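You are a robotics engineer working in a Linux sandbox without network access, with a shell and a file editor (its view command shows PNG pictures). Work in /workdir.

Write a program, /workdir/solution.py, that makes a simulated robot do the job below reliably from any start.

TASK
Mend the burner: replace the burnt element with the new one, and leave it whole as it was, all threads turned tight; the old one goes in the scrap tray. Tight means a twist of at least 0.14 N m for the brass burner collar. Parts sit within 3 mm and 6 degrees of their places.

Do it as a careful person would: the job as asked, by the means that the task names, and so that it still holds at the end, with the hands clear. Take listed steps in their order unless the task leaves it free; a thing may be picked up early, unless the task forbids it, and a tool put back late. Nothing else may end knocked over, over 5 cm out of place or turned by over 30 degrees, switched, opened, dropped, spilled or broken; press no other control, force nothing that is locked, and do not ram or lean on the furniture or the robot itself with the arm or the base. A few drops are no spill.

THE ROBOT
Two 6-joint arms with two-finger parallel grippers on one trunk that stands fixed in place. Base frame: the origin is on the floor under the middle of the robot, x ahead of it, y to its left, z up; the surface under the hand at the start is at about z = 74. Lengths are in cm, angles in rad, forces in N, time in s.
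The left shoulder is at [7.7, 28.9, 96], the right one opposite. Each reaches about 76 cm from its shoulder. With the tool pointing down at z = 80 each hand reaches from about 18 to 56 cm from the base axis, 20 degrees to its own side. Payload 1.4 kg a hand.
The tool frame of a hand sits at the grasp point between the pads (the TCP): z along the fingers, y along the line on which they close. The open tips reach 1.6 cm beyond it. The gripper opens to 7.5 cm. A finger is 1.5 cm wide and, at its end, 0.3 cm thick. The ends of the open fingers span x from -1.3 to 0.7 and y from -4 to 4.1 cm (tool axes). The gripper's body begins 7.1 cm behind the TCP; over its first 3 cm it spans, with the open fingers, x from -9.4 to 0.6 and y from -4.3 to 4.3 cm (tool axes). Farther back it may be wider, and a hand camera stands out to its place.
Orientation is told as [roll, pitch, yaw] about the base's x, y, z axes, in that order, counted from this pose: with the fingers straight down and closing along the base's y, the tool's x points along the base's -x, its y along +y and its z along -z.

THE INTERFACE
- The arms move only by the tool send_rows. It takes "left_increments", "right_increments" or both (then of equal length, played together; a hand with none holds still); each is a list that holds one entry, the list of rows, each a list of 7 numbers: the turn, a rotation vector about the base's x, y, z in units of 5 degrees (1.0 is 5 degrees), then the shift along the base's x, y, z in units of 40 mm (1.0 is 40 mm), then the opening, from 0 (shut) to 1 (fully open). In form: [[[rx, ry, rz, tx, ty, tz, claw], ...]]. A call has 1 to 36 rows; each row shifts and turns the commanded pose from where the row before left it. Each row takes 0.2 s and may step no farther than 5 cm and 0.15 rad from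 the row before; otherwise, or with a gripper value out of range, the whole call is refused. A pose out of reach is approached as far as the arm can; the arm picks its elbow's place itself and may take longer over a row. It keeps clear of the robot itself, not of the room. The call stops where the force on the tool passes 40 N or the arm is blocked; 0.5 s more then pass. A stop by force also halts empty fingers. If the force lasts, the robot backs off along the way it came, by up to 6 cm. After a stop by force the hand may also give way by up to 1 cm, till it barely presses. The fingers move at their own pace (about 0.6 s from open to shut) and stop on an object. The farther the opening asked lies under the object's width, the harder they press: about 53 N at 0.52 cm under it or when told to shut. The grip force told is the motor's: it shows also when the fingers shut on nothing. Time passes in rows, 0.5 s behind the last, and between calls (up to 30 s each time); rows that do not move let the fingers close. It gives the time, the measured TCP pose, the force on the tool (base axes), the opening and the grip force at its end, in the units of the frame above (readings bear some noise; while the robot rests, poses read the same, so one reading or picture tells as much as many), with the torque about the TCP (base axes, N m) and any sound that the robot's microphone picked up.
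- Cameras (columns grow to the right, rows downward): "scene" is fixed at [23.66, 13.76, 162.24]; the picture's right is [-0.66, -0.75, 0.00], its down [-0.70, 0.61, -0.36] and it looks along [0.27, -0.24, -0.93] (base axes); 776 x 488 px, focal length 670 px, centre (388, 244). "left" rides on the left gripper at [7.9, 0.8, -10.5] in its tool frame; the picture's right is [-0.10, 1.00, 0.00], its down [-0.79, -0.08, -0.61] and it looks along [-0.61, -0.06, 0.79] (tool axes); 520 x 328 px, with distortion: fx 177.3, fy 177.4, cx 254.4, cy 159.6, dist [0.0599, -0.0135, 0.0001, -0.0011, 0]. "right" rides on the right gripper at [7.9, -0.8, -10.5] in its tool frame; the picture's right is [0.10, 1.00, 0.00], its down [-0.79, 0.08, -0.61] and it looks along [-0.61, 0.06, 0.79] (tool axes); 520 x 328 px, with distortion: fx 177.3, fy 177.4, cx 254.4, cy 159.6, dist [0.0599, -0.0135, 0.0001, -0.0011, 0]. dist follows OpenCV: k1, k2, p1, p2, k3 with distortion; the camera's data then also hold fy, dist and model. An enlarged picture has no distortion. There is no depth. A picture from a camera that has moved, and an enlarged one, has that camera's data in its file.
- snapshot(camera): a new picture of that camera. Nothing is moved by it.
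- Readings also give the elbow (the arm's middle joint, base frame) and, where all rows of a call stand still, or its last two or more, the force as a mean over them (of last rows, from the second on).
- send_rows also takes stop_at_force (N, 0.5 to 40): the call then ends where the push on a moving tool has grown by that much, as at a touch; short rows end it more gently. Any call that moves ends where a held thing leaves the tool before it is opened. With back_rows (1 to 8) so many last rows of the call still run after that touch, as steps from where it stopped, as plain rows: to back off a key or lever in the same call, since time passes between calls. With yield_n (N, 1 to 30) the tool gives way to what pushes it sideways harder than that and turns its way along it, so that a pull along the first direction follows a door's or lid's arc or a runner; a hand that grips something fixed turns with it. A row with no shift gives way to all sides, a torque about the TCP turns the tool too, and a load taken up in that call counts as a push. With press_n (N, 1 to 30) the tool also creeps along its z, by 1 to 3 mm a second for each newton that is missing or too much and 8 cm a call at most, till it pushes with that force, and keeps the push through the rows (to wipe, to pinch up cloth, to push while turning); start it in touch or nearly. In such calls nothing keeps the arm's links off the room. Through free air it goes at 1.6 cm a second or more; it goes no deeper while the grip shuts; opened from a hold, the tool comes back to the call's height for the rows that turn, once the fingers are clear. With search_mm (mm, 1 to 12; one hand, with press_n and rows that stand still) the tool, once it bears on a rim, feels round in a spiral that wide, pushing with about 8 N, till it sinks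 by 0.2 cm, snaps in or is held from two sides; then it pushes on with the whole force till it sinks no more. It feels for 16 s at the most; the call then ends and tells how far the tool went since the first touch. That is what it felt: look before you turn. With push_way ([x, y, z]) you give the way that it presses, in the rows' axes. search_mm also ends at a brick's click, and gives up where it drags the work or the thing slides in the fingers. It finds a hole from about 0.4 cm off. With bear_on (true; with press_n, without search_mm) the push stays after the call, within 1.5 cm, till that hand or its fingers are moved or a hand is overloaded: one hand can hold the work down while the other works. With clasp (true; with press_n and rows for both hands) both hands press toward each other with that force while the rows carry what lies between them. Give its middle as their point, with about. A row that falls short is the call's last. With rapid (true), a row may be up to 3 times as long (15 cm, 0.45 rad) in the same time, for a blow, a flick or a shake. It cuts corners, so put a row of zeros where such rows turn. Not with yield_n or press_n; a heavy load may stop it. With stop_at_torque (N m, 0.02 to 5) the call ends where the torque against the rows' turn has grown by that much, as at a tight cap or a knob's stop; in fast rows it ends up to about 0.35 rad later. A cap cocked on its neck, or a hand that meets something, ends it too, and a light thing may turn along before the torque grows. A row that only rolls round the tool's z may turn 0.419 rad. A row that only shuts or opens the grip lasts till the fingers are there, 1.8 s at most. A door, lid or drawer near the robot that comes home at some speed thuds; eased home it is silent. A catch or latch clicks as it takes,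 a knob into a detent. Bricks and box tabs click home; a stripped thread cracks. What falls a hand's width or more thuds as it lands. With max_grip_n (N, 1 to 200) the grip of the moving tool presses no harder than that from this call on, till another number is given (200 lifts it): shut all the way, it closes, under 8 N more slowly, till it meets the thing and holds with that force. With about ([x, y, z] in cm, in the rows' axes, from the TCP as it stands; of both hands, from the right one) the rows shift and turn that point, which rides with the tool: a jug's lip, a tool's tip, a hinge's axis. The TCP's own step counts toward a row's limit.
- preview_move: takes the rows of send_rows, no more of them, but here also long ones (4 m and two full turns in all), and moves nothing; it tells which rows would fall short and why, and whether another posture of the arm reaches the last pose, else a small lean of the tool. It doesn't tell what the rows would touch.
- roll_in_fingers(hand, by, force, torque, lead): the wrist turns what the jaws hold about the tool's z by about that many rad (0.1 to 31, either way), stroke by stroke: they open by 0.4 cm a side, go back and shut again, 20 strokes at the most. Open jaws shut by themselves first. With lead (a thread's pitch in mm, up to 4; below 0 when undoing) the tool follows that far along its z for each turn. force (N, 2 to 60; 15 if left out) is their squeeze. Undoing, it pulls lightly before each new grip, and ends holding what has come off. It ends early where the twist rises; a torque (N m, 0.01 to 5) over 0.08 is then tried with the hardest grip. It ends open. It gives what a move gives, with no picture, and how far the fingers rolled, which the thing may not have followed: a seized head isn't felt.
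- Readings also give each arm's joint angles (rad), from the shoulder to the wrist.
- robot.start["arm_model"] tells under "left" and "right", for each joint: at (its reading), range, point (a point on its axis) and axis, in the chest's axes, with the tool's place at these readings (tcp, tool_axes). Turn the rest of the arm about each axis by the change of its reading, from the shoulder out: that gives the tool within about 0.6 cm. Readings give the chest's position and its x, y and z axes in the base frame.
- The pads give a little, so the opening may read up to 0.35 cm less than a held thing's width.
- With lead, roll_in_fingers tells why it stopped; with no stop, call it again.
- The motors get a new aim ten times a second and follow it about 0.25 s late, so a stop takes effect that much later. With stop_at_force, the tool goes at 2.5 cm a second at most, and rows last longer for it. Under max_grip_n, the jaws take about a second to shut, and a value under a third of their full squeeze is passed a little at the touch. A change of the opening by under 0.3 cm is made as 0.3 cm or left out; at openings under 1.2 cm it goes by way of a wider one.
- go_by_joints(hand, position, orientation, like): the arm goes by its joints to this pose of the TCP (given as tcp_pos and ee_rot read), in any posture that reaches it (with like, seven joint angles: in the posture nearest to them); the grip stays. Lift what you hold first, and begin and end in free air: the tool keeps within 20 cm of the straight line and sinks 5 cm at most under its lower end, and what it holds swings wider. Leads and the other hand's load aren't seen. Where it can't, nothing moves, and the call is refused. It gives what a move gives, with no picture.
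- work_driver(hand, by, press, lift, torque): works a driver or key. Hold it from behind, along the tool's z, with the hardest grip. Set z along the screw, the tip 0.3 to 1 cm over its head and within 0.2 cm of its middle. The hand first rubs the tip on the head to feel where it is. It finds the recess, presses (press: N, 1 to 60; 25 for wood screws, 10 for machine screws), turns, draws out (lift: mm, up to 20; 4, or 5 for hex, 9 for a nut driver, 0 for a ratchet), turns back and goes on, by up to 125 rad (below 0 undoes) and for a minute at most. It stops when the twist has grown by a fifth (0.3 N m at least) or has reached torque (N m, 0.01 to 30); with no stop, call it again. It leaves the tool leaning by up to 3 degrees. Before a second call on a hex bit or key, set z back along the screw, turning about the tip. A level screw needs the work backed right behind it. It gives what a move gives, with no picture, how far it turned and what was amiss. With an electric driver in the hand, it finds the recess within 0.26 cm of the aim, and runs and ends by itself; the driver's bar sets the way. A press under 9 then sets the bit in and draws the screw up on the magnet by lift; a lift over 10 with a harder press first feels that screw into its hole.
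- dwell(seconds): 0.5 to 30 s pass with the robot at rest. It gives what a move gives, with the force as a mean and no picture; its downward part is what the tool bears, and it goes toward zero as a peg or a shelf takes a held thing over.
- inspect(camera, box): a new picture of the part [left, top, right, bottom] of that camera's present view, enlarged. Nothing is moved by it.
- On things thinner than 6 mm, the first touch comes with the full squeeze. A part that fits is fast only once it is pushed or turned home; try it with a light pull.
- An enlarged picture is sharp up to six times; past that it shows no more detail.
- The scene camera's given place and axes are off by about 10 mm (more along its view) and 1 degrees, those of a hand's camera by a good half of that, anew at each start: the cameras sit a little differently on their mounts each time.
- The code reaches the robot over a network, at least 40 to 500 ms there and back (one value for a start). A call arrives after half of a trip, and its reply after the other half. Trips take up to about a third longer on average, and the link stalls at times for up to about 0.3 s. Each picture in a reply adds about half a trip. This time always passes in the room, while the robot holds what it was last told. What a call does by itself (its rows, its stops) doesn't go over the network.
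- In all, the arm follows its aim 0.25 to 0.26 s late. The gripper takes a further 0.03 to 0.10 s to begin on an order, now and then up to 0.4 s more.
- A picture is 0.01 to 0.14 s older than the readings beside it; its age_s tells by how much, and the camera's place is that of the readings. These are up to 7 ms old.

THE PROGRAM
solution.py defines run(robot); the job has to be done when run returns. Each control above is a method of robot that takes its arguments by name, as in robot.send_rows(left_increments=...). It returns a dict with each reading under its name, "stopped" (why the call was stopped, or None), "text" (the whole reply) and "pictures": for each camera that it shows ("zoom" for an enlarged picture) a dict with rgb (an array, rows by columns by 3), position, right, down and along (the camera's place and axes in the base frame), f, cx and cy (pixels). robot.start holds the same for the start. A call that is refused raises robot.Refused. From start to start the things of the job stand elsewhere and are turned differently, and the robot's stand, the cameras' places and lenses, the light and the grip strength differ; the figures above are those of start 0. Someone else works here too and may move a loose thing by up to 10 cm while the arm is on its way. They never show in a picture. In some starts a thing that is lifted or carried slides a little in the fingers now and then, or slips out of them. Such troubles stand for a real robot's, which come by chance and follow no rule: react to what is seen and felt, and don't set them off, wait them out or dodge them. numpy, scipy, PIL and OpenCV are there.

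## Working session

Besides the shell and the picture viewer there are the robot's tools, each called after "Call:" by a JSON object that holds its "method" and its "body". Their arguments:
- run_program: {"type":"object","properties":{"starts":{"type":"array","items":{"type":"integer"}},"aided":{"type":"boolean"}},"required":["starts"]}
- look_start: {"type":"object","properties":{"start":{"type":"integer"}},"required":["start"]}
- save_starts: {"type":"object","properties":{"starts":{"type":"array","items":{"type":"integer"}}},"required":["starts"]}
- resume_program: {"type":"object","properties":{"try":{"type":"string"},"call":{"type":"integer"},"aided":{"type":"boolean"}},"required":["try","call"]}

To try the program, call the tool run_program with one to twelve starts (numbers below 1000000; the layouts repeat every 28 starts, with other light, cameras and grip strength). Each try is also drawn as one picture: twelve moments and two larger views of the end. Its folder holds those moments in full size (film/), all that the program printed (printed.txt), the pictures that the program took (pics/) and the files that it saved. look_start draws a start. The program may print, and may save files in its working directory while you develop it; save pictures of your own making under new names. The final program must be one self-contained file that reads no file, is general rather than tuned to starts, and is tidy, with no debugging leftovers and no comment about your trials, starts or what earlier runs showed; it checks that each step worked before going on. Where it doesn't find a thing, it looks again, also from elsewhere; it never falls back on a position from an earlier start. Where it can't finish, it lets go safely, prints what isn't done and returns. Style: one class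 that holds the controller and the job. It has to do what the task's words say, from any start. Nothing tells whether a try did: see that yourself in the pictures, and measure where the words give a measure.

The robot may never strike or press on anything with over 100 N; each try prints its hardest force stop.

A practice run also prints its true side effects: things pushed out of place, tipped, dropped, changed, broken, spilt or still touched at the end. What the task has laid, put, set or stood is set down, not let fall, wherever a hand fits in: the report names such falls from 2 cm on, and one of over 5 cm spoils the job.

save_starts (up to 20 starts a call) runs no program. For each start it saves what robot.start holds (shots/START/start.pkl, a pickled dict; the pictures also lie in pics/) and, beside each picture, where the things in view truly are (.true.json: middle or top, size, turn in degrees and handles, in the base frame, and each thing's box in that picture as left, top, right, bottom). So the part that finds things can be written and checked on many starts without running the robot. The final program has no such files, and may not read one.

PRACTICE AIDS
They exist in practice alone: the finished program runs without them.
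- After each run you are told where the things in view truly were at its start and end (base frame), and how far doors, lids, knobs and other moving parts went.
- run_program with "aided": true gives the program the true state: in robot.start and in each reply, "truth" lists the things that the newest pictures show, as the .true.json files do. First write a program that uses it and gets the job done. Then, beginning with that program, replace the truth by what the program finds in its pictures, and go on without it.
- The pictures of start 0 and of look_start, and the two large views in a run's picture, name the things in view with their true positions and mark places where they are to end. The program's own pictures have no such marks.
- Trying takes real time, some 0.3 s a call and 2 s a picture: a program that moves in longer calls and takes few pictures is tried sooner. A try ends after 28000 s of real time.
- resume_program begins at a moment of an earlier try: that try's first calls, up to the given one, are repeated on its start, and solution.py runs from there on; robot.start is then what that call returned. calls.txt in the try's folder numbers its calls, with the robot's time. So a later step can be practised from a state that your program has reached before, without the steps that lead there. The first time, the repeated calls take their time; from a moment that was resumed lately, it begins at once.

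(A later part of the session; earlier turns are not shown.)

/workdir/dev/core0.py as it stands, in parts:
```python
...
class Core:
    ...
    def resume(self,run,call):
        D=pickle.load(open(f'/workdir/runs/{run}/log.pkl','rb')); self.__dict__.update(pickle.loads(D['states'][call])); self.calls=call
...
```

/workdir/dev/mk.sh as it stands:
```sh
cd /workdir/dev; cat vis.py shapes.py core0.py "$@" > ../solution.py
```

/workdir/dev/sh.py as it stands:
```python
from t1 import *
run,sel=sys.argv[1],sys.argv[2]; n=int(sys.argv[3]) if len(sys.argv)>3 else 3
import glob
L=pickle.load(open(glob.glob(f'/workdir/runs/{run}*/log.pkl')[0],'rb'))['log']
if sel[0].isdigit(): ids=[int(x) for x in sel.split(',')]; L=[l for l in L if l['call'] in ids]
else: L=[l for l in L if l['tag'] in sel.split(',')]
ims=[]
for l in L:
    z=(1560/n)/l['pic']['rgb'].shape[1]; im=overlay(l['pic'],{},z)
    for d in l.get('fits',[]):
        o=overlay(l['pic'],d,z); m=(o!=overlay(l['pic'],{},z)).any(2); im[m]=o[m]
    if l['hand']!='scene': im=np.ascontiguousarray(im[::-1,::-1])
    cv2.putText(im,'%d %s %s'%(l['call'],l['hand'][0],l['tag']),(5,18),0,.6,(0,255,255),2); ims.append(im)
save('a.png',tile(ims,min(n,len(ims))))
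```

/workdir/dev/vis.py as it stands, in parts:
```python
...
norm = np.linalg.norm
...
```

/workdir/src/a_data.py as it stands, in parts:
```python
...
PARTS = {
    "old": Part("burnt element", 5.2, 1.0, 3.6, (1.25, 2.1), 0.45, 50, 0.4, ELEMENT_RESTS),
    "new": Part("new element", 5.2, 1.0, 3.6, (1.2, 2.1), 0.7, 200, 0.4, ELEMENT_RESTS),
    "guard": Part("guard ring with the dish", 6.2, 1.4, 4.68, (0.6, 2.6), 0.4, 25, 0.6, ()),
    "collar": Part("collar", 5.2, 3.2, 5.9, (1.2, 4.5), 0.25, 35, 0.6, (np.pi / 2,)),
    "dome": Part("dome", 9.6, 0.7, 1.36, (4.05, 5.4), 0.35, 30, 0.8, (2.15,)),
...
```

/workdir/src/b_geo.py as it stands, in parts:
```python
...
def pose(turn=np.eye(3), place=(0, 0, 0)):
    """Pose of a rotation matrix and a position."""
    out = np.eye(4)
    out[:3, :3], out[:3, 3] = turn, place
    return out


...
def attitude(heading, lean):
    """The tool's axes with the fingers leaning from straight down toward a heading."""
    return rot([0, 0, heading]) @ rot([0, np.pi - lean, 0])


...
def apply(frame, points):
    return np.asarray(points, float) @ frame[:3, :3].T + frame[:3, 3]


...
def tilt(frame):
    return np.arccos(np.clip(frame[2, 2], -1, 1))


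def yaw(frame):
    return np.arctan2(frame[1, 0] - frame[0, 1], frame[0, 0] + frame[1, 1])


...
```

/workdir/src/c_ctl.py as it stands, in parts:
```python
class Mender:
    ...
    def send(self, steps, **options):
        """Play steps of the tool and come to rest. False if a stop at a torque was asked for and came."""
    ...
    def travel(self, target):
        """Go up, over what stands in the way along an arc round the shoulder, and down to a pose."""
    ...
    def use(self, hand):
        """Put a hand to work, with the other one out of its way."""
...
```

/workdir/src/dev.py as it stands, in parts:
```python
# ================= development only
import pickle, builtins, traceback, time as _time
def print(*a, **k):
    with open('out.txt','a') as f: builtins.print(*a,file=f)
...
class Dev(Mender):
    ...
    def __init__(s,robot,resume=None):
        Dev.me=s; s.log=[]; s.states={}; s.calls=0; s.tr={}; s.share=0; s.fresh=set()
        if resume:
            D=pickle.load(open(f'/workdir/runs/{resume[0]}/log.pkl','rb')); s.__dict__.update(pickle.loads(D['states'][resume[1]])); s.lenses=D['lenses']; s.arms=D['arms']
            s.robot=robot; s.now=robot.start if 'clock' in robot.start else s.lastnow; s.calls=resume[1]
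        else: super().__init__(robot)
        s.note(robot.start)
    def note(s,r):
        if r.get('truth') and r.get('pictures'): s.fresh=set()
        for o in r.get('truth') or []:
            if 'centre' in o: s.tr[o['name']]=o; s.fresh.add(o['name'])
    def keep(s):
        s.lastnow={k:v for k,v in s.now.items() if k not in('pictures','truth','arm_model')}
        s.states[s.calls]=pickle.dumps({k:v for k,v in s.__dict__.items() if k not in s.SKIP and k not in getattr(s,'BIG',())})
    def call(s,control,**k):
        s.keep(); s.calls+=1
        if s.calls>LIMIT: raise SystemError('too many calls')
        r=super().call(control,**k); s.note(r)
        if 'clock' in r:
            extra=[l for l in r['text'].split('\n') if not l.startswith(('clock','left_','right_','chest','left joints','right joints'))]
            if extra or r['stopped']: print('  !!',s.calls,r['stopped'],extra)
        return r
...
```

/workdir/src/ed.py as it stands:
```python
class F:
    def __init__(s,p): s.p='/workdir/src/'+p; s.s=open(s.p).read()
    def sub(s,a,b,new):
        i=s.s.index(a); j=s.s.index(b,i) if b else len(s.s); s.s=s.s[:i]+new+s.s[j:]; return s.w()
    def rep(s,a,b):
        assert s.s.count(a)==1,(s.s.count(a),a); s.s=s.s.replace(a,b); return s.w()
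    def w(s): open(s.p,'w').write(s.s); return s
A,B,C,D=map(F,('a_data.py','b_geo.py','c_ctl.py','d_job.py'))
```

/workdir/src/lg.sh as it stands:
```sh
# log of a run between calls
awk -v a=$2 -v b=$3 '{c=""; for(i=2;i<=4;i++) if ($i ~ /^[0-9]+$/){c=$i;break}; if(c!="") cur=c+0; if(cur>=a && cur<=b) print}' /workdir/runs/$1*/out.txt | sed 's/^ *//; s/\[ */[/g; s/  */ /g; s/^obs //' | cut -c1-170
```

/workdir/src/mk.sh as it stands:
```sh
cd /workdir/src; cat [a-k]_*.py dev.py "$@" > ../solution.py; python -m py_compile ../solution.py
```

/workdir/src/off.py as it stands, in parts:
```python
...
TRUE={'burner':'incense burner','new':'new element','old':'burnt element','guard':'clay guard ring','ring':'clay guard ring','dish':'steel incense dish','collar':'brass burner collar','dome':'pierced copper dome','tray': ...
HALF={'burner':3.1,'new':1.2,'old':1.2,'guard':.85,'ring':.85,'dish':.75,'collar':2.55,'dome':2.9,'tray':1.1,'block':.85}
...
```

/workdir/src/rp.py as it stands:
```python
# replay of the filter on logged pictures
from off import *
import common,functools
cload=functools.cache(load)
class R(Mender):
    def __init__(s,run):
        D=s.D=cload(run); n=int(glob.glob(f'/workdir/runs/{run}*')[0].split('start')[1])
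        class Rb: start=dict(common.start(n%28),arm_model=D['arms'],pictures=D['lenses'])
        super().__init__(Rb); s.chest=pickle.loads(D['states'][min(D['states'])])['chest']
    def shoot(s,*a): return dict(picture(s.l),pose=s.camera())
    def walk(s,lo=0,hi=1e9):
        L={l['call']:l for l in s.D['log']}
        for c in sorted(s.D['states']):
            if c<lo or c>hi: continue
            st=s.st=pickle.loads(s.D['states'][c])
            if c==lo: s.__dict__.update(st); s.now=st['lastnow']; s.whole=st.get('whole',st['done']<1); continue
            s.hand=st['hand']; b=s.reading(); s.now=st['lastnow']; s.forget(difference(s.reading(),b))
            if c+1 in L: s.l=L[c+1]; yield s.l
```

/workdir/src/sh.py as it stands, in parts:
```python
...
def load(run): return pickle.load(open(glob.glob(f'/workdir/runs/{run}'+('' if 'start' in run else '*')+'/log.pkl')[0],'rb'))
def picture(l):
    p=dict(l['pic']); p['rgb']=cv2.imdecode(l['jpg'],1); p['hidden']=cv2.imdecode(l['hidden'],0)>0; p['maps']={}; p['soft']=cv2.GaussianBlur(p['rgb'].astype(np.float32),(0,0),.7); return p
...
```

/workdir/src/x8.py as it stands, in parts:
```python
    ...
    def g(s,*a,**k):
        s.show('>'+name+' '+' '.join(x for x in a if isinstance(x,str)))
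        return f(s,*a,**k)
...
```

View /workdir/view/a.png

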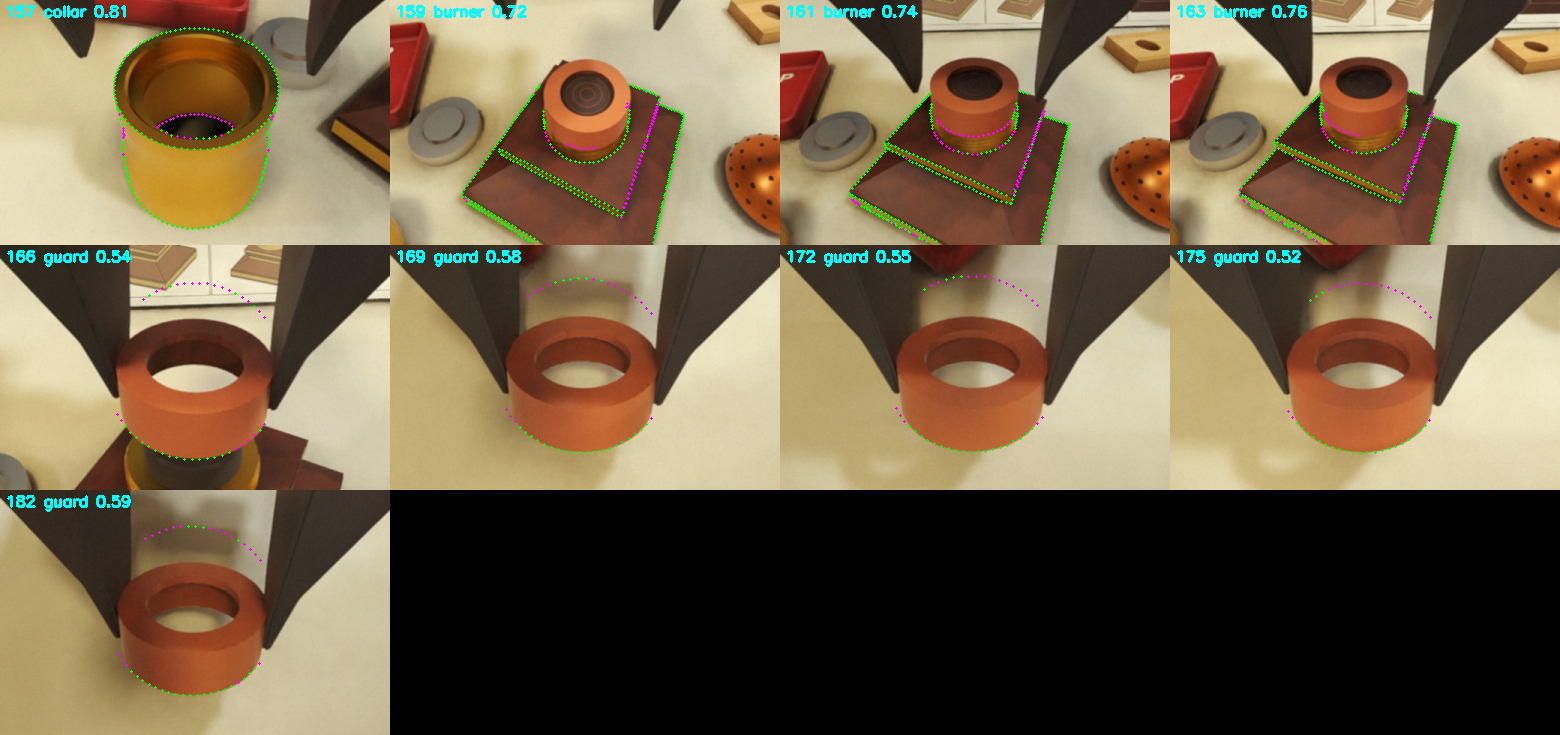

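```bash
cd /workdir/src; sh lg.sh 024_start8 138 157 | grep -v '!!'; python sh.py 024_start8 142-157 3; sed -n 145,153p ../runs/024_start8/calls.txt | cut -c1-330; python - <<'E'
from off import *
D=load('024_start8')
for l in D['log']:
    if 135<l['call']<160: print(l['call'],[(k[:6],v['centre'],v['tilt']) for k,v in l['truth'].items() if 'dish' in k or 'guard' in k or 'collar' in k])
for c in range(144,153):
    n=pickle.loads(D['states'][c])['lastnow']; print(c,n['right_tcp_pos'],n['right_ee_rot'],n['right_ft_force'],n['right_moment'],n['right_opening'],[x for x in n['text'].split('\n') if 'sound' in x or 'hear' in x])
E
```

```text
>take collar table 138 234.1 r [47.91 -8.62 87.73] F [1.1, 0.4, -0.5] M [0.0, -0.01, 0.03] op 7.51 0.0
140 burner 0.68 [48.16 -8.36 74. ] t0.1 y8 true [47.6, -9.1, 77.1] t0 y-83 err [0.56 0.75 0. ]
142 burner 0.75 [48.13 -8.31 74. ] t0.1 y8 true [47.6, -9.1, 77.1] t0 y-83 err [0.54 0.79 0. ]
144 burner 0.75 [48.13 -8.32 74. ] t0.1 y8 true [47.6, -9.1, 77.1] t0 y-83 err [0.54 0.78 0. ]
>try_pull 145 243.2 r [47.74 -8.49 82.52] F [0.46, 0.01, -0.17] M [-0.03, 0.0, 0.04] op 5.81 32.1
148 collar H 0.93 [47.66 -8.59 84.85] t1.8 y8 true [47.2, -9.4, 87.3] t2 y42 err [0.53 0.85 0.1 ]
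>put table 148 247.2 r [47.3 -8.78 87.39] F [0.6, -0.4, -2.2] M [-0.03, 0.02, -0.01] op 5.81 31.8
151 collar H 0.97 [36.07 -1.06 77. ] t0.7 y30 true [35.6, -1.9, 79.3] t1 y64 err [0.45 0.81 0.24]
>set_down 151 252.8 r [35.73 -1.48 79.53] F [1.9, 3.0, -0.9] M [-0.04, 0.07, -0.06] op 5.81 32.5
>release table 154 257.8 r [35.68 -1.18 76.7 ] F [-0.4, -1.0, 3.6] M [0.0, 0.2, -0.01] op 5.81 31.9
157 collar 0.81 [36.02 -0.9 74.17] t0.3 y30 true [35.6, -1.8, 76.5] t0 y64 err [0.41 0.89 0.22]
>take guard table 157 261.6 r [35.75 -1.18 82.05] F [0.4, -0.2, -0.9] M [0.01, 0.02, 0.0] op 7.51 0.1
145 243.2 s send_rows
146 244.7 s send_rows
147 247.2 s send_rows
148 247.4 s inspect
149 250.8 s send_rows
150 252.8 s send_rows
151 253.0 s inspect
152 254.9 s send_rows
153 256.5 s send_rows
136 [('steel ', [47.7, -9.1, 82.4], 0), ('brass ', [47.6, -9.2, 82.5], 0)]
140 [('steel ', [47.7, -9.1, 82.4], 0), ('brass ', [47.6, -9.2, 82.5], 0)]
142 [('steel ', [47.7, -9.1, 82.4], 0), ('brass ', [47.6, -9.2, 82.5], 0)]
144 [('steel ', [47.7, -9.1, 82.4], 0), ('brass ', [47.6, -9.2, 82.5], 0)]
148 [('steel ', [47.5, -9.3, 83.9], 26), ('clay g', [47.5, -9.2, 81.1], 0), ('brass ', [47.2, -9.4, 87.3], 2)]
151 [('steel ', [43.8, 0.4, 74.7], 180), ('brass ', [35.6, -1.9, 79.3], 1)]
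157 [('steel ', [43.8, 0.4, 74.7], 180), ('brass ', [35.6, -1.8, 76.5], 0)]
159 [('steel ', [43.8, 0.4, 74.7], 180), ('clay g', [47.5, -9.2, 81.1], 0), ('brass ', [35.6, -1.8, 76.5], 0)]
144 [47.66, -9.49, 82.45] [0.01, -0.208, 0.505] [-7.0, -3.9, -0.3] [0.05, -0.03, 0.05] 7.51 []
145 [47.55, -9.46, 82.27] [0.009, -0.206, 0.505] [-0.2, 0.0, -0.4] [-0.03, 0.0, 0.04] 5.81 []
146 [47.33, -9.59, 82.76] [0.01, -0.19, 0.505] [-1.2, 0.4, -2.3] [0.03, 0.01, 0.01] 5.81 []
147 [47.12, -9.74, 87.16] [0.012, -0.178, 0.504] [0.6, -0.4, -2.2] [-0.03, 0.02, -0.01] 5.81 []
148 [47.12, -9.74, 87.16] [0.012, -0.178, 0.504] [0.6, -0.4, -2.2] [-0.03, 0.02, -0.01] 5.81 []
149 [35.97, -2.08, 87.38] [0.017, -0.215, 0.886] [1.4, 1.2, -1.8] [0.01, 0.01, 0.03] 5.81 []
150 [35.74, -2.38, 79.2] [0.016, -0.222, 0.89] [1.9, 3.0, -0.9] [-0.04, 0.07, -0.06] 5.81 []
151 [35.74, -2.38, 79.2] [0.016, -0.222, 0.89] [1.9, 3.0, -0.9] [-0.04, 0.07, -0.06] 5.81 []
152 [35.55, -2.26, 76.8] [0.013, -0.208, 0.893] [-0.2, -1.3, -0.7] [-0.01, 0.05, 0.0] 5.81 []
```

View /workdir/view/a.png

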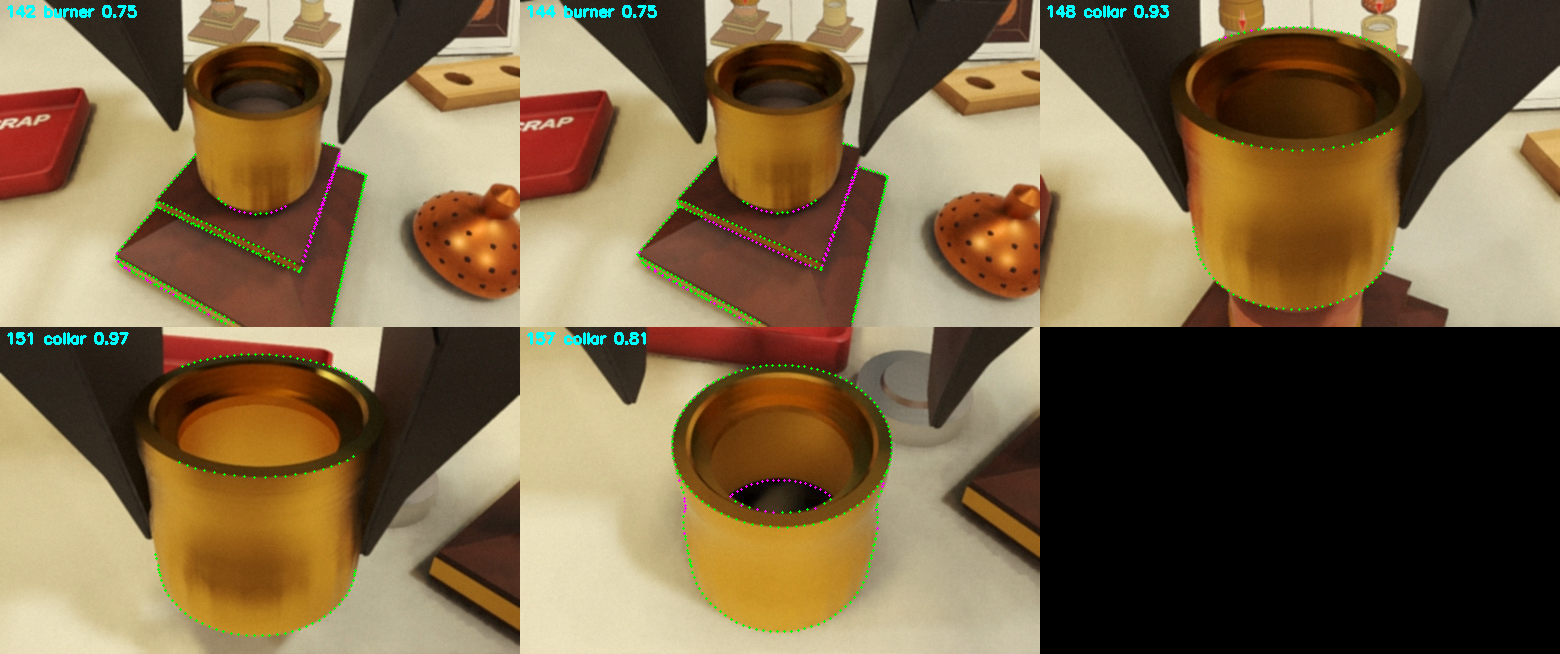

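```bash
cd /workdir/runs/024_start8; ls -la . | head -20; cd /workdir/src; sh lg.sh 024_start37 187 236 | grep -v '!!' | cut -c1-140
```

```text
total 77068
drwxr-xr-x  4 agent agent     4096 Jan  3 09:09 .
drwxr-xr-x 35 agent agent     4096 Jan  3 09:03 ..
-rw-r--r--  1 agent agent     3749 Jan  1  1970 calls.txt
drwxr-xr-x  2 agent agent     4096 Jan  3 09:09 film
-rw-r--r--  1 agent agent  1644769 Jan  1  1970 film.png
-rw-r--r--  1 agent agent 77149711 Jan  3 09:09 log.pkl
-rw-r--r--  1 agent agent    10493 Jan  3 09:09 out.txt
drwxr-xr-x  2 agent agent     4096 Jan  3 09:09 pics
-rw-r--r--  1 agent agent        0 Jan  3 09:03 printed.txt
-rw-r--r--  1 agent agent    79376 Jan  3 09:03 solution.py
187 guard 0.71 [57.6 26.02 74.13] t0.5 y45 true [57.4, 26.5, 74.9] t0 y-138 err [0.21 -0.48 0.08]
>take old tray 187 322.8 l [57.61 26.06 80.35] F [0.4, -0.7, -0.1] M [-0.02, 0.0, 0.01] op 6.34 0.1
189 burner 0.91 [46.31 5.66 74.01] t0.1 y12 true [46.3, 6.3, 77.1] t0 y-167 err [0.01 -0.64 0.01]
191 burner 0.93 [46.29 5.65 74.01] t0.1 y12 true [46.3, 6.3, 77.1] t0 y-167 err [-0.01 -0.65 0.01]
193 burner 0.92 [46.27 5.63 74. ] t0.1 y11 true [46.3, 6.3, 77.1] t0 y-167 err [-0.02 -0.67 0. ]
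195 burner 0.93 [46.29 5.68 74. ] t0.1 y12 true [46.3, 6.3, 77.1] t0 y-167 err [-0.01 -0.62 0. ]
198 old H 0.90 [45.99 5.83 81.55] t1.3 y12 true [46.0, 6.5, 82.7] t1 y-167 err [0.01 -0.68 0.05]
>put tray 198 338.2 l [45.52 6.13 84.54] F [-0.8, 0.8, -1.3] M [-0.02, -0.05, -0.02] op 3.5 47.2
201 old H 0.89 [58.93 -5.43 77.09] t0.3 y35 true [59.0, -4.5, 78.0] t1 y-144 err [-0.07 -0.94 0.29]
202 tray 0.91 [60.74 -5.83 74. ] t0.0 y124 true [60.4, -4.8, 75.1] t0 y-55 err [0.34 -1.03 0. ]
204 old H 0.78 [46.18 -17.93 76.55] t0.2 y-30 true [46.7, -17.0, 77.4] t0 y152 err [-0.52 -0.94 0.35]
>set_down 204 348.1 l [46.01 -17.33 79.53] F [-1.1, 2.0, 0.3] M [0.02, 0.0, 0.0] op 3.5 47.1
>release table 206 352.0 l [45.93 -17.53 77.34] F [-0.5, 1.1, 0.9] M [0.07, 0.05, 0.05] op 3.5 46.8
209 old 0.70 [46.25 -18.11 74.41] t0.5 y-30 true [46.6, -17.2, 75.2] t0 y151 err [-0.35 -0.9 0.41]
>take old tray 209 355.2 l [45.61 -17.46 79.94] F [0.5, -2.1, -1.2] M [-0.03, 0.01, 0.0] op 5.31 0.0
212 old 0.83 [45.88 -17.66 73.96] t0.5 y-30 true [46.6, -17.2, 75.2] t0 y151 err [-0.72 -0.45 -0.04]
214 old 0.87 [45.9 -17.6 74.01] t0.5 y-30 true [46.6, -17.2, 75.2] t0 y151 err [-0.7 -0.39 0.01]
216 old 0.87 [45.91 -17.62 74. ] t0.4 y-30 true [46.6, -17.2, 75.2] t0 y151 err [-0.68 -0.41 0. ]
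219 old H 0.95 [45.55 -17.67 75.5 ] t1.1 y-30 true [46.2, -17.3, 76.6] t1 y151 err [-0.63 -0.36 0.1 ]
>put tray 219 375.9 r [45.14 -18.12 78.34] F [-1.0, -0.8, -0.8] M [0.02, -0.06, 0.02] op 3.46 46.5
221 old H 0.85 [61.12 -5.76 77.34] t0.7 y-41 true [61.6, -5.1, 78.7] t1 y140 err [-0.49 -0.66 -0.16]
222 tray 0.04 FAIL [60.74 -5.83 74. ] t0.0 y124 true [52.7, -12.2, 75.1] t0 y-60 err [8.04 6.37 0. ]
Trying again: the tray is not where it was.
>back_off 222 379.9 r [60.54 -6.15 80.17] F [-1.0, 0.0, -0.8] M [0.0, -0.01, 0.02] op 3.46 46.8
>find tray 223 382.9 r [60.4 -6.24 82.82] F [-1.1, 0.5, -1.5] M [0.03, -0.05, -0.04] op 3.46 47.7
>put tray 226 385.7 r [49.98 -10.47 90.41] F [2.0, -0.2, -0.5] M [0.01, -0.01, 0.03] op 3.46 47.3
228 old H 0.96 [52.07 -12.98 77.61] t0.4 y-76 true [52.6, -12.2, 78.8] t0 y105 err [-0.53 -0.78 0.01]
229 tray 0.85 [52.44 -12.95 74. ] t0.0 y119 true [52.7, -12.2, 75.1] t0 y-60 err [-0.26 -0.75 0. ]
>set_down 229 389.0 r [51.42 -12.97 80.44] F [0.9, 0.7, -1.0] M [-0.03, 0.06, 0.0] op 3.46 46.7
>release tray 233 396.1 r [52.28 -12.75 77.22] F [3.2, 2.1, 0.1] M [0.02, 0.1, 0.0] op 3.46 46.8
236 old 0.80 [53.09 -12.69 74.36] t0.9 y-76 true [53.6, -11.9, 75.6] t0 y105 err [-0.49 -0.78 -0.04]
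>take new burner 236 399.3 r [51.86 -12.9 79.77] F [-2.5, -1.9, -0.9] M [0.06, -0.04, 0.04] op 5.25 0.0
```

```bash
cd /workdir/src; python - <<'E'
from off import *
D=load('024_start37')
for l in D['log']:
    if 197<l['call']<245: print(l['call'],l['hand'][0],l['tool'][:3,3].round(1),l['tool'][:3,2].round(2),[(k[:6],v['centre'],v['tilt']) for k,v in l['truth'].items() if 'tray' in k or 'new' in k])
E
python sh.py 024_start37 201-226 4 x; ls ../runs/024_start37/film; du -sh ../runs; df -h /workdir | tail -1
```

```text
198 l [45.5  6.1 84.5] [ 0.54 -0.33 -0.77] [('scrap ', [60.4, -4.8, 75.1], 0), ('new el', [49.4, -7.7, 75.2], 0)]
201 l [58.3 -5.3 80.1] [ 0.65 -0.09 -0.76] [('scrap ', [60.4, -4.8, 75.1], 0), ('new el', [49.4, -7.7, 75.2], 0)]
202 l [58.3 -5.3 80.1] [ 0.65 -0.09 -0.76] [('scrap ', [60.4, -4.8, 75.1], 0), ('new el', [49.4, -7.7, 75.2], 0)]
204 l [ 46.  -17.3  79.5] [ 0.19 -0.62 -0.76] [('scrap ', [52.5, -12.3, 75.1], 0), ('new el', [44.2, -11.4, 75.2], 0)]
209 l [ 45.6 -17.5  79.9] [ 0.18 -0.63 -0.76] [('scrap ', [52.7, -12.2, 75.1], 0), ('new el', [44.2, -11.4, 75.2], 0)]
212 r [ 45.7 -18.7  81.9] [ 0.38  0.39 -0.84] [('scrap ', [52.7, -12.2, 75.1], 0), ('new el', [44.2, -11.4, 75.2], 0)]
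214 r [ 45.6 -18.   77.1] [ 0.38  0.39 -0.84] [('scrap ', [52.7, -12.2, 75.1], 0), ('new el', [44.2, -11.4, 75.2], 0)]
216 r [ 45.5 -18.   76.9] [ 0.37  0.39 -0.84] [('scrap ', [52.7, -12.2, 75.1], 0), ('new el', [44.2, -11.4, 75.2], 0)]
219 r [ 45.1 -18.1  78.3] [ 0.36  0.38 -0.85] [('scrap ', [52.7, -12.2, 75.1], 0), ('new el', [44.2, -11.4, 75.2], 0)]
221 r [60.5 -6.2 80.2] [ 0.45  0.31 -0.83] [('scrap ', [52.7, -12.2, 75.1], 0), ('new el', [44.2, -11.4, 75.2], 0)]
222 r [60.5 -6.2 80.2] [ 0.45  0.31 -0.83] [('scrap ', [52.7, -12.2, 75.1], 0), ('new el', [44.2, -11.4, 75.2], 0)]
225 r [ 50.  -10.5  90.4] [ 0.19  0.08 -0.98] [('scrap ', [52.7, -12.2, 75.1], 0), ('new el', [44.2, -11.4, 75.2], 0)]
226 r [ 50.  -10.5  90.4] [ 0.19  0.08 -0.98] [('scrap ', [52.7, -12.2, 75.1], 0), ('new el', [44.2, -11.4, 75.2], 0)]
228 r [ 51.4 -13.   80.4] [ 0.54  0.   -0.84] [('scrap ', [52.7, -12.2, 75.1], 0), ('new el', [44.2, -11.4, 75.2], 0)]
229 r [ 51.4 -13.   80.4] [ 0.54  0.   -0.84] [('scrap ', [52.7, -12.2, 75.1], 0), ('new el', [44.2, -11.4, 75.2], 0)]
236 r [ 51.9 -12.9  79.8] [ 0.55  0.01 -0.84] [('scrap ', [52.7, -12.2, 75.1], 0), ('new el', [44.2, -11.4, 75.2], 0)]
238 r [48.1 -8.3 81.5] [ 0.57  0.29 -0.77] [('scrap ', [52.7, -12.2, 75.1], 0), ('new el', [44.2, -11.4, 75.2], 0)]
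242 r [ 41.5 -11.2 100.6] [ 0.18  0.1  -0.98] [('scrap ', [52.7, -12.2, 75.1], 0), ('new el', [44.2, -11.4, 75.2], 0)]
243 r [ 41.5 -11.2 100.6] [ 0.18  0.1  -0.98] [('scrap ', [52.7, -12.2, 75.1], 0), ('new el', [44.2, -11.4, 75.2], 0)]
00_0s.png
01_38s.png
02_62s.png
03_105s.png
04_136s.png
05_200s.png
06_250s.png
07_348s.png
08_432s.png
09_598s.png
10_703s.png
11_798s.png
2.2G	../runs
/dev/vda        252G  3.7G   78G   5% /
```

View /workdir/view/a.png

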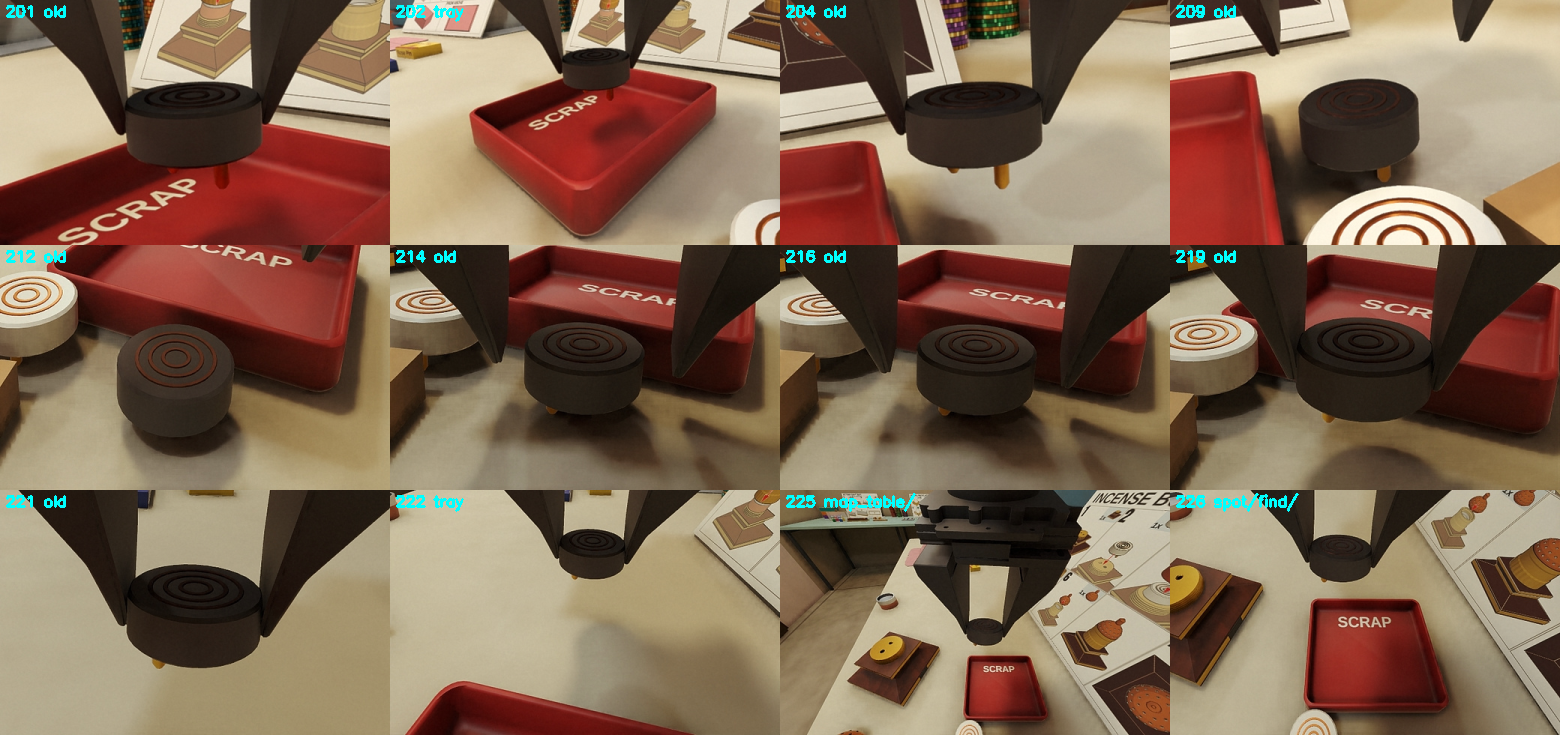

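```bash
cd /workdir/src; cat > rel.py <<'E'
from off import *
# held part relative to the burner: estimated and true
D=load(sys.argv[1]); a,b=map(int,sys.argv[2:4])
for l in D['log']:
    n=l.get('name')
    if a<=l['call']<=b and n and n==l['load']:
        st=unpack(D['states'][l['call']]); F=l['pic']['pose']@st['held']; B=st['place']['burner']; t=l['truth']; o=t.get(TRUE[n]); tb=t.get('incense burner'); h=l['hand']
        print(l['call'],n,(apply(F,(0,0,HALF[n]))-B[:3,3]-(0,0,HALF[n]+PARTS[n].seat)).round(2),'t%.1f y%.0f'%(np.degrees(tilt(F)),np.degrees(yaw(inv(B)@F))),*(('true',(np.array(o['centre'])-[*tb['centre'][:2],74+HALF[n]+PARTS[n].seat]).round(1),o['tilt'],(o['yaw']-tb['yaw'])%360) if o and tb else ()),st['lastnow'][h+'_ft_force'],'sock %.1f'%st['sockets'])
E
cat >> sh.py <<'E'
E
python - <<'E'
from ed import *
s=F('sh.py'); s.rep("def picture(l):","import zlib\ndef unpack(b): return pickle.loads(b if b[0]==0x80 else zlib.decompress(b))\ndef picture(l):")
r=F('rp.py'); r.s=r.s.replace("pickle.loads(","unpack("); r.w()
E
python rel.py 024_start37 255 340; python rel.py 024_start1 183 206; python sh.py 024_start37 251,252,253,267,268,272,273,278,292,293,298,333,334 4
```

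```text
255 new [ -2.83 -17.72  -3.61] t0.6 y-31 true [ -2.4 -17.9  -3.8] 1 24.0 [0.5, -0.1, -1.3] sock 0.0
257 new [0.13 0.05 3.86] t0.3 y-0 true [ 0.4 -0.2  3.9] 0 54.0 [-4.6, -3.5, -1.2] sock 0.0
261 new [ 0.11 -0.13  1.99] t0.4 y0 true [ 0.1 -0.2  2. ] 0 55.0 [-1.5, -1.5, -0.3] sock 0.0
264 new [0.1  0.01 1.43] t0.4 y0 true [ 0.1 -0.1  1.5] 0 55.0 [-0.1, -1.0, -0.1] sock 0.0
267 new [-0.01  0.09  1.17] t0.3 y0 true [-0.1  0.   1.2] 0 55.0 [-0.3, -0.4, -0.5] sock 0.0
270 new [-0.01  0.    1.09] t0.4 y0 true [-0.1 -0.1  1.1] 0 55.0 [0.9, 1.3, -0.9] sock 0.0
273 new [0.28 0.35 0.95] t1.2 y-0 true [0.2 0.2 1. ] 1 55.0 [-0.4, -0.5, 3.8] sock 0.0
278 new [0.5  0.8  0.97] t2.3 y1 true [0.4 0.7 1. ] 2 55.0 [-0.2, -1.2, 4.5] sock 0.0
281 new [0.01 0.08 3.42] t0.3 y-0 true [-0.2  0.1  3.4] 0 55.0 [-0.9, -0.3, -0.1] sock 0.0
285 new [ 0.28 -0.08  2.83] t0.8 y-0 true [ 0.2 -0.2  2.9] 1 55.0 [0.6, 0.3, 0.1] sock 0.0
288 new [ 0.12 -0.18  1.38] t0.1 y0 true [ 0.1 -0.3  1.4] 0 55.0 [0.1, -0.2, 0.9] sock 0.0
291 new [ 0.07 -0.11  1.38] t0.2 y0 true [ 0.  -0.2  1.4] 0 55.0 [-1.1, -0.6, -0.1] sock 0.0
294 new [-0.06  0.04  1.34] t0.2 y-0 true [-0.1 -0.1  1.4] 0 55.0 [-5.4, -4.6, -1.0] sock 0.0
298 new [0.4  0.54 0.95] t1.3 y-0 true [0.3 0.4 1. ] 1 55.0 [-4.3, -3.6, 5.1] sock 0.0
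303 new [1.08 1.03 0.9 ] t3.2 y0 true [1.  0.9 1. ] 3 55.0 [-0.4, -0.8, 5.2] sock 0.0
307 new [ -4.06 -11.28  -2.3 ] t0.4 y4 true [ -4.  -11.4  -2.4] 0 59.0 [0.0, 0.5, 0.4] sock 0.0
325 new [ -3.72 -11.2   -3.72] t0.5 y59 true [ -3.7 -11.4  -3.9] 1 59.0 [0.4, 0.4, -1.7] sock 0.0
327 new [0.05 0.08 4.  ] t0.6 y0 true [-0.1  0.3  4. ] 0 0.0 [-1.4, -2.2, 0.0] sock 0.0
331 new [-0.03  0.33  2.2 ] t0.4 y0 true [-0.1  0.3  2.2] 0 0.0 [0.7, 0.5, -0.1] sock 0.0
334 new [ 0.03 -0.06  1.24] t0.3 y-0 true [-0.1 -0.1  1.3] 0 0.0 [1.0, 1.4, -0.5] sock 0.0
338 new [ 0.24 -0.02 -0.06] t0.1 y0 true [0.1 0.  0. ] 0 0.0 [-0.7, 0.3, -0.2] sock 0.0
184 new [ 0.2  -0.07  3.96] t0.5 y-1 true [ 0.3 -0.2  3.9] 0 179.0 [-1.6, -1.4, -0.5] sock 0.0
188 new [0.15 0.01 2.12] t0.4 y0 true [ 0.2 -0.1  2.1] 0 180.0 [1.0, -0.6, -0.6] sock 0.0
191 new [-0.16 -0.07  1.04] t0.3 y0 true [-0.2 -0.1  1.1] 0 180.0 [0.3, -0.8, -0.8] sock 0.0
194 new [-0.    0.04  1.37] t0.4 y0 true [0.  0.  1.4] 0 180.0 [-0.3, 0.8, -0.8] sock 0.0
198 new [0.15 0.15 0.82] t0.2 y0 true [0.2 0.1 0.9] 0 180.0 [-0.9, -0.4, 2.9] sock 0.0
204 new [ 0.06  0.17 -0.02] t0.3 y-0 true [0. 0. 0.] 1 179.0 [-1.6, -1.1, 2.7] sock 0.0
```

View /workdir/view/a.png

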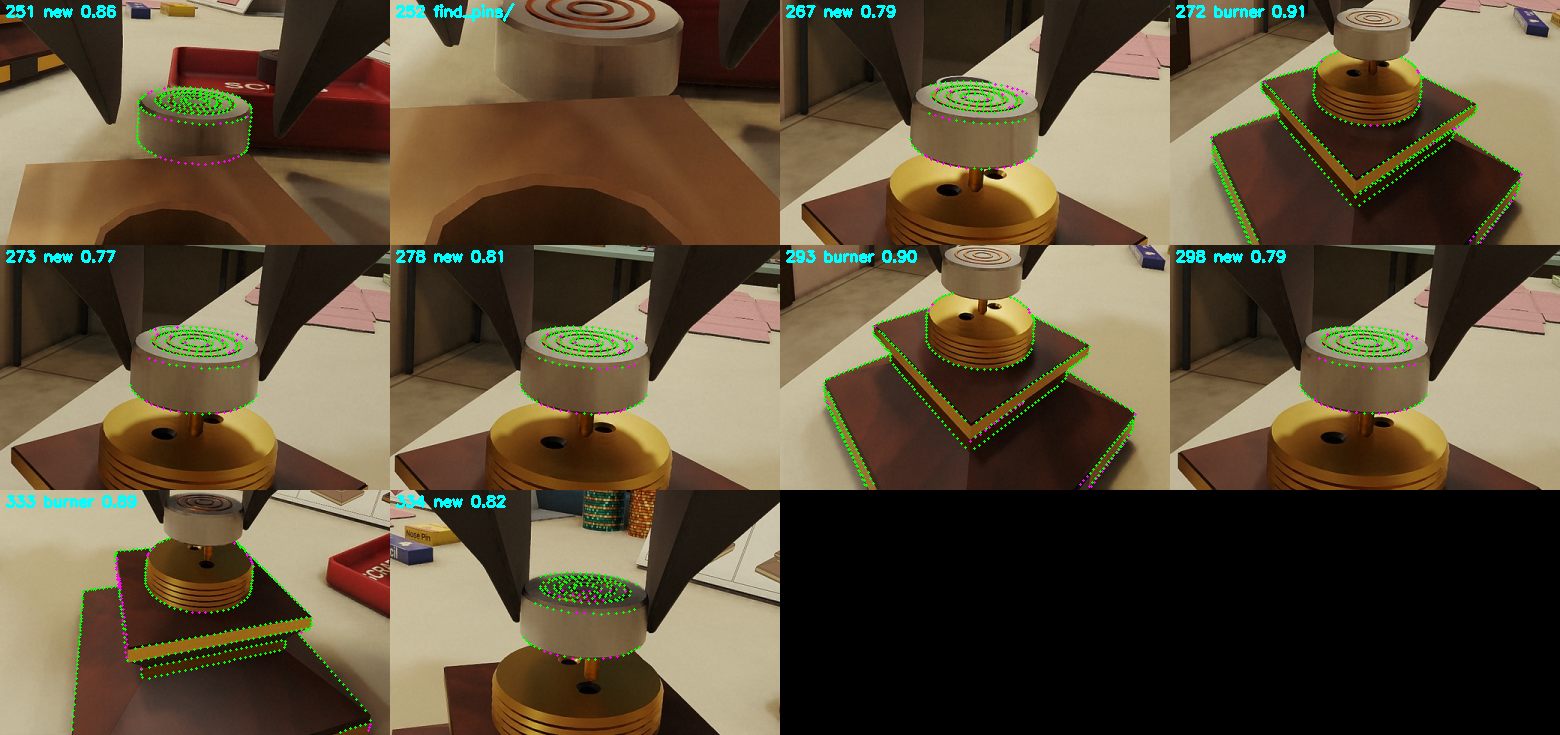

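```bash
cd /workdir/src; python - <<'E'
from ed import *
d=F('dev.py')
d.rep("import pickle, builtins","import zlib, pickle, builtins")
d.rep("s.__dict__.update(pickle.loads(D['states'][resume[1]]))","b=D['states'][resume[1]]; s.__dict__.update(pickle.loads(b if b[0]==0x80 else zlib.decompress(b)))")
d.rep("s.states[s.calls]=pickle.dumps({k:v for k,v in s.__dict__.items() if k not in s.SKIP and k not in getattr(s,'BIG',())})","s.states[s.calls]=zlib.compress(pickle.dumps({k:v for k,v in s.__dict__.items() if k not in s.SKIP}),1)")
d.rep("        r=super().call(control,**k); s.note(r)\n","        r=super().call(control,**k); s.note(r); s.lastcall=(control,k)\n")
E
cat > x9.py <<'E'
def job(b):
    b.use('right'); g=np.random.default_rng(0)
    for r,lean,hd in ((32,.25,0.),(44,.7,.5),(52,.35,-.6)):
        T=pose(attitude(.3+hd,lean),(6+r*np.cos(.3),-30+r*np.sin(.3),97)); b.travel(T)
        for i in range(22):
            s=np.r_[g.normal(size=3)*.01*(i%3==0),g.normal(size=3)*(.15,.4,.8)[i%3]]
            if i>15: s=np.r_[0,0,0,0,0,(-.5,-.5,-.5,.5,.5,.5)[i-16]]
            n=int(norm(s[3:])/.6)+1; b.send([s/n]*n)
            if i%8==0: b.call('dwell',seconds=1)
        for i in range(5):
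            s=np.r_[0,0,0,g.normal(size=3)*.4]; k=np.arange(9); ph=k*2.2
            path=(np.r_[0,np.linspace(1,0,8)]*.7)[:,None]*np.c_[0*k,0*k,0*k,np.cos(ph),np.cos(ph),np.sin(ph)]
            b.send([s,*np.diff(path,axis=0)])
E
sh mk.sh x9.py
```

```text
(no output)
```

Call:
{"method": "run_program", "body": {"starts": [18,20], "aided": true}}

```text
start 18: the program ran to its end; ended at 141 s after 94 calls; force stops 0; side effects: none; picture: runs/025_start18/film.png
truly, at the start (base frame, cm): incense burner middle [49.8, 7.8, 77.1], turned -84.0 degrees; new element middle [33.3, 4.6, 75.2], turned -74.0 degrees; pierced copper dome middle [49.8, 7.8, 86.5], turned -84.0 degrees; brass burner collar middle [49.8, 7.8, 81.7], turned -84.0 degrees; scrap tray top [47.3, 23.0, 74.4], turned -90.0 degrees; scrap tray middle [47.3, 23.0, 75.1], turned -90.0 degrees; spares block middle [47.3, -21.5, 74.8], turned -90.0 degrees; pink mailer right inner wall middle [43.1, 50.1, 74.1], turned to 0.0 degrees (shut 90.0, open 0.0); kohl pencil box middle [55.3, 42.5, 74.8], turned -93.0 degrees; pink mailer right wall top middle [43.1, 53.5, 74.1], turned to 0.0 degrees (shut 90.0, open 0.0); pink mailer right front ear middle [34.4, 58.0, 74.1], turned to -0.0 degrees (shut 90.0, open 0.0); pink mailer right outer wall middle [43.1, 57.0, 74.1], turned to -0.0 degrees (shut 90.0, open 0.0); nose pin box middle [62.5, 45.0, 74.9], turned -86.0 degrees
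truly, at the end (base frame, cm): incense burner middle [49.8, 7.8, 77.1], turned -84.0 degrees; new element middle [33.3, 4.6, 75.2], turned -74.0 degrees; pierced copper dome middle [49.8, 7.8, 86.5], turned -84.0 degrees; brass burner collar middle [49.8, 7.8, 81.7], turned -84.0 degrees; scrap tray top [47.3, 23.0, 74.4], turned -90.0 degrees; spares block middle [47.3, -21.5, 74.8], turned -90.0 degrees; leaflet middle [77.4, 1.0, 87.3], turned -99.0 degrees; scrap tray middle [47.3, 23.0, 75.1], turned -90.0 degrees; pink mailer right inner wall middle [43.1, 50.1, 74.1], turned to 0.0 degrees (shut 90.0, open 0.0); pink mailer right wall top middle [43.1, 53.5, 74.1], turned to 0.0 degrees (shut 90.0, open 0.0); velvet roll middle [61.4, -48.7, 78.6], turned 90.0 degrees; pink mailer right front ear middle [34.4, 58.0, 74.1], turned to -0.0 degrees (shut 90.0, open 0.0); kohl pencil box middle [55.3, 42.5, 74.8], turned -93.0 degrees; white stone bangle middle [52.7, -48.7, 74.6], turned 90.0 degrees; gold stone bangle middle [44.0, -48.7, 74.8], turned 90.0 degrees; pink mailer right outer wall middle [43.1, 57.0, 74.1], turned to -0.0 degrees (shut 90.0, open 0.0)
truly, parts that move: pink mailer right inner wall turns from 90 (shut) to 0 (open) degrees: 0 at the start, 0 to 0 on the way, 0 at the end; pink mailer right wall top turns from 90 (shut) to 0 (open) degrees: 0 at the start, 0 to 0 on the way, 0 at the end; pink mailer right front ear turns from 90 (shut) to 0 (open) degrees: -0 at the start, -0 to -0 on the way, -0 at the end; pink mailer right outer wall turns from 90 (shut) to 0 (open) degrees: -0 at the start, -0 to -0 on the way, -0 at the end; pink mailer right back ear turns from 90 (shut) to 0 (open) degrees: 0 at the start, 0 to 0 on the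 way, 0 at the end

start 20: the program ran to its end; ended at 142 s after 94 calls; force stops 0; side effects: none; picture: runs/025_start20/film.png
truly, at the start (base frame, cm): incense burner middle [37.1, 10.4, 77.1], turned -66.0 degrees; new element middle [57.1, 17.9, 75.2], turned 33.0 degrees; pierced copper dome middle [37.1, 10.4, 86.5], turned -66.0 degrees; brass burner collar middle [37.1, 10.4, 81.7], turned -66.0 degrees; scrap tray top [44.3, 27.9, 74.4], turned -176.0 degrees; scrap tray middle [44.3, 27.9, 75.1], turned -176.0 degrees; spares block middle [55.7, 4.1, 74.8], turned -45.0 degrees; leaflet middle [61.6, 43.2, 87.3], turned -47.0 degrees; kohl pencil box middle [16.1, 55.0, 74.8], turned -48.0 degrees
truly, at the end (base frame, cm): incense burner middle [37.1, 10.4, 77.1], turned -66.0 degrees; new element middle [57.1, 17.9, 75.2], turned 33.0 degrees; pierced copper dome middle [37.1, 10.4, 86.5], turned -66.0 degrees; brass burner collar middle [37.1, 10.4, 81.7], turned -66.0 degrees; scrap tray top [44.3, 27.9, 74.4], turned -176.0 degrees; red stone bangle middle [66.5, -23.6, 74.6], turned 135.0 degrees; spares block middle [55.7, 4.1, 74.8], turned -45.0 degrees; gold stone bangle middle [72.6, -17.5, 74.8], turned 135.0 degrees; scrap tray middle [44.3, 27.9, 75.1], turned -176.0 degrees; red stone bangle middle [72.7, -29.8, 74.6], turned 135.0 degrees; white stone bangle middle [78.8, -11.3, 74.6], turned 135.0 degrees; white stone bangle middle [78.8, -23.7, 74.6], turned 135.0 degrees; leaflet middle [61.6, 43.2, 87.3], turned -47.0 degrees; kohl pencil box middle [16.1, 55.0, 74.8], turned -48.0 degrees; velvet roll middle [84.9, -5.2, 78.6], turned 135.0 degrees; gold stone bangle middle [85.0, -17.5, 74.8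], turned 135.0 degrees
```

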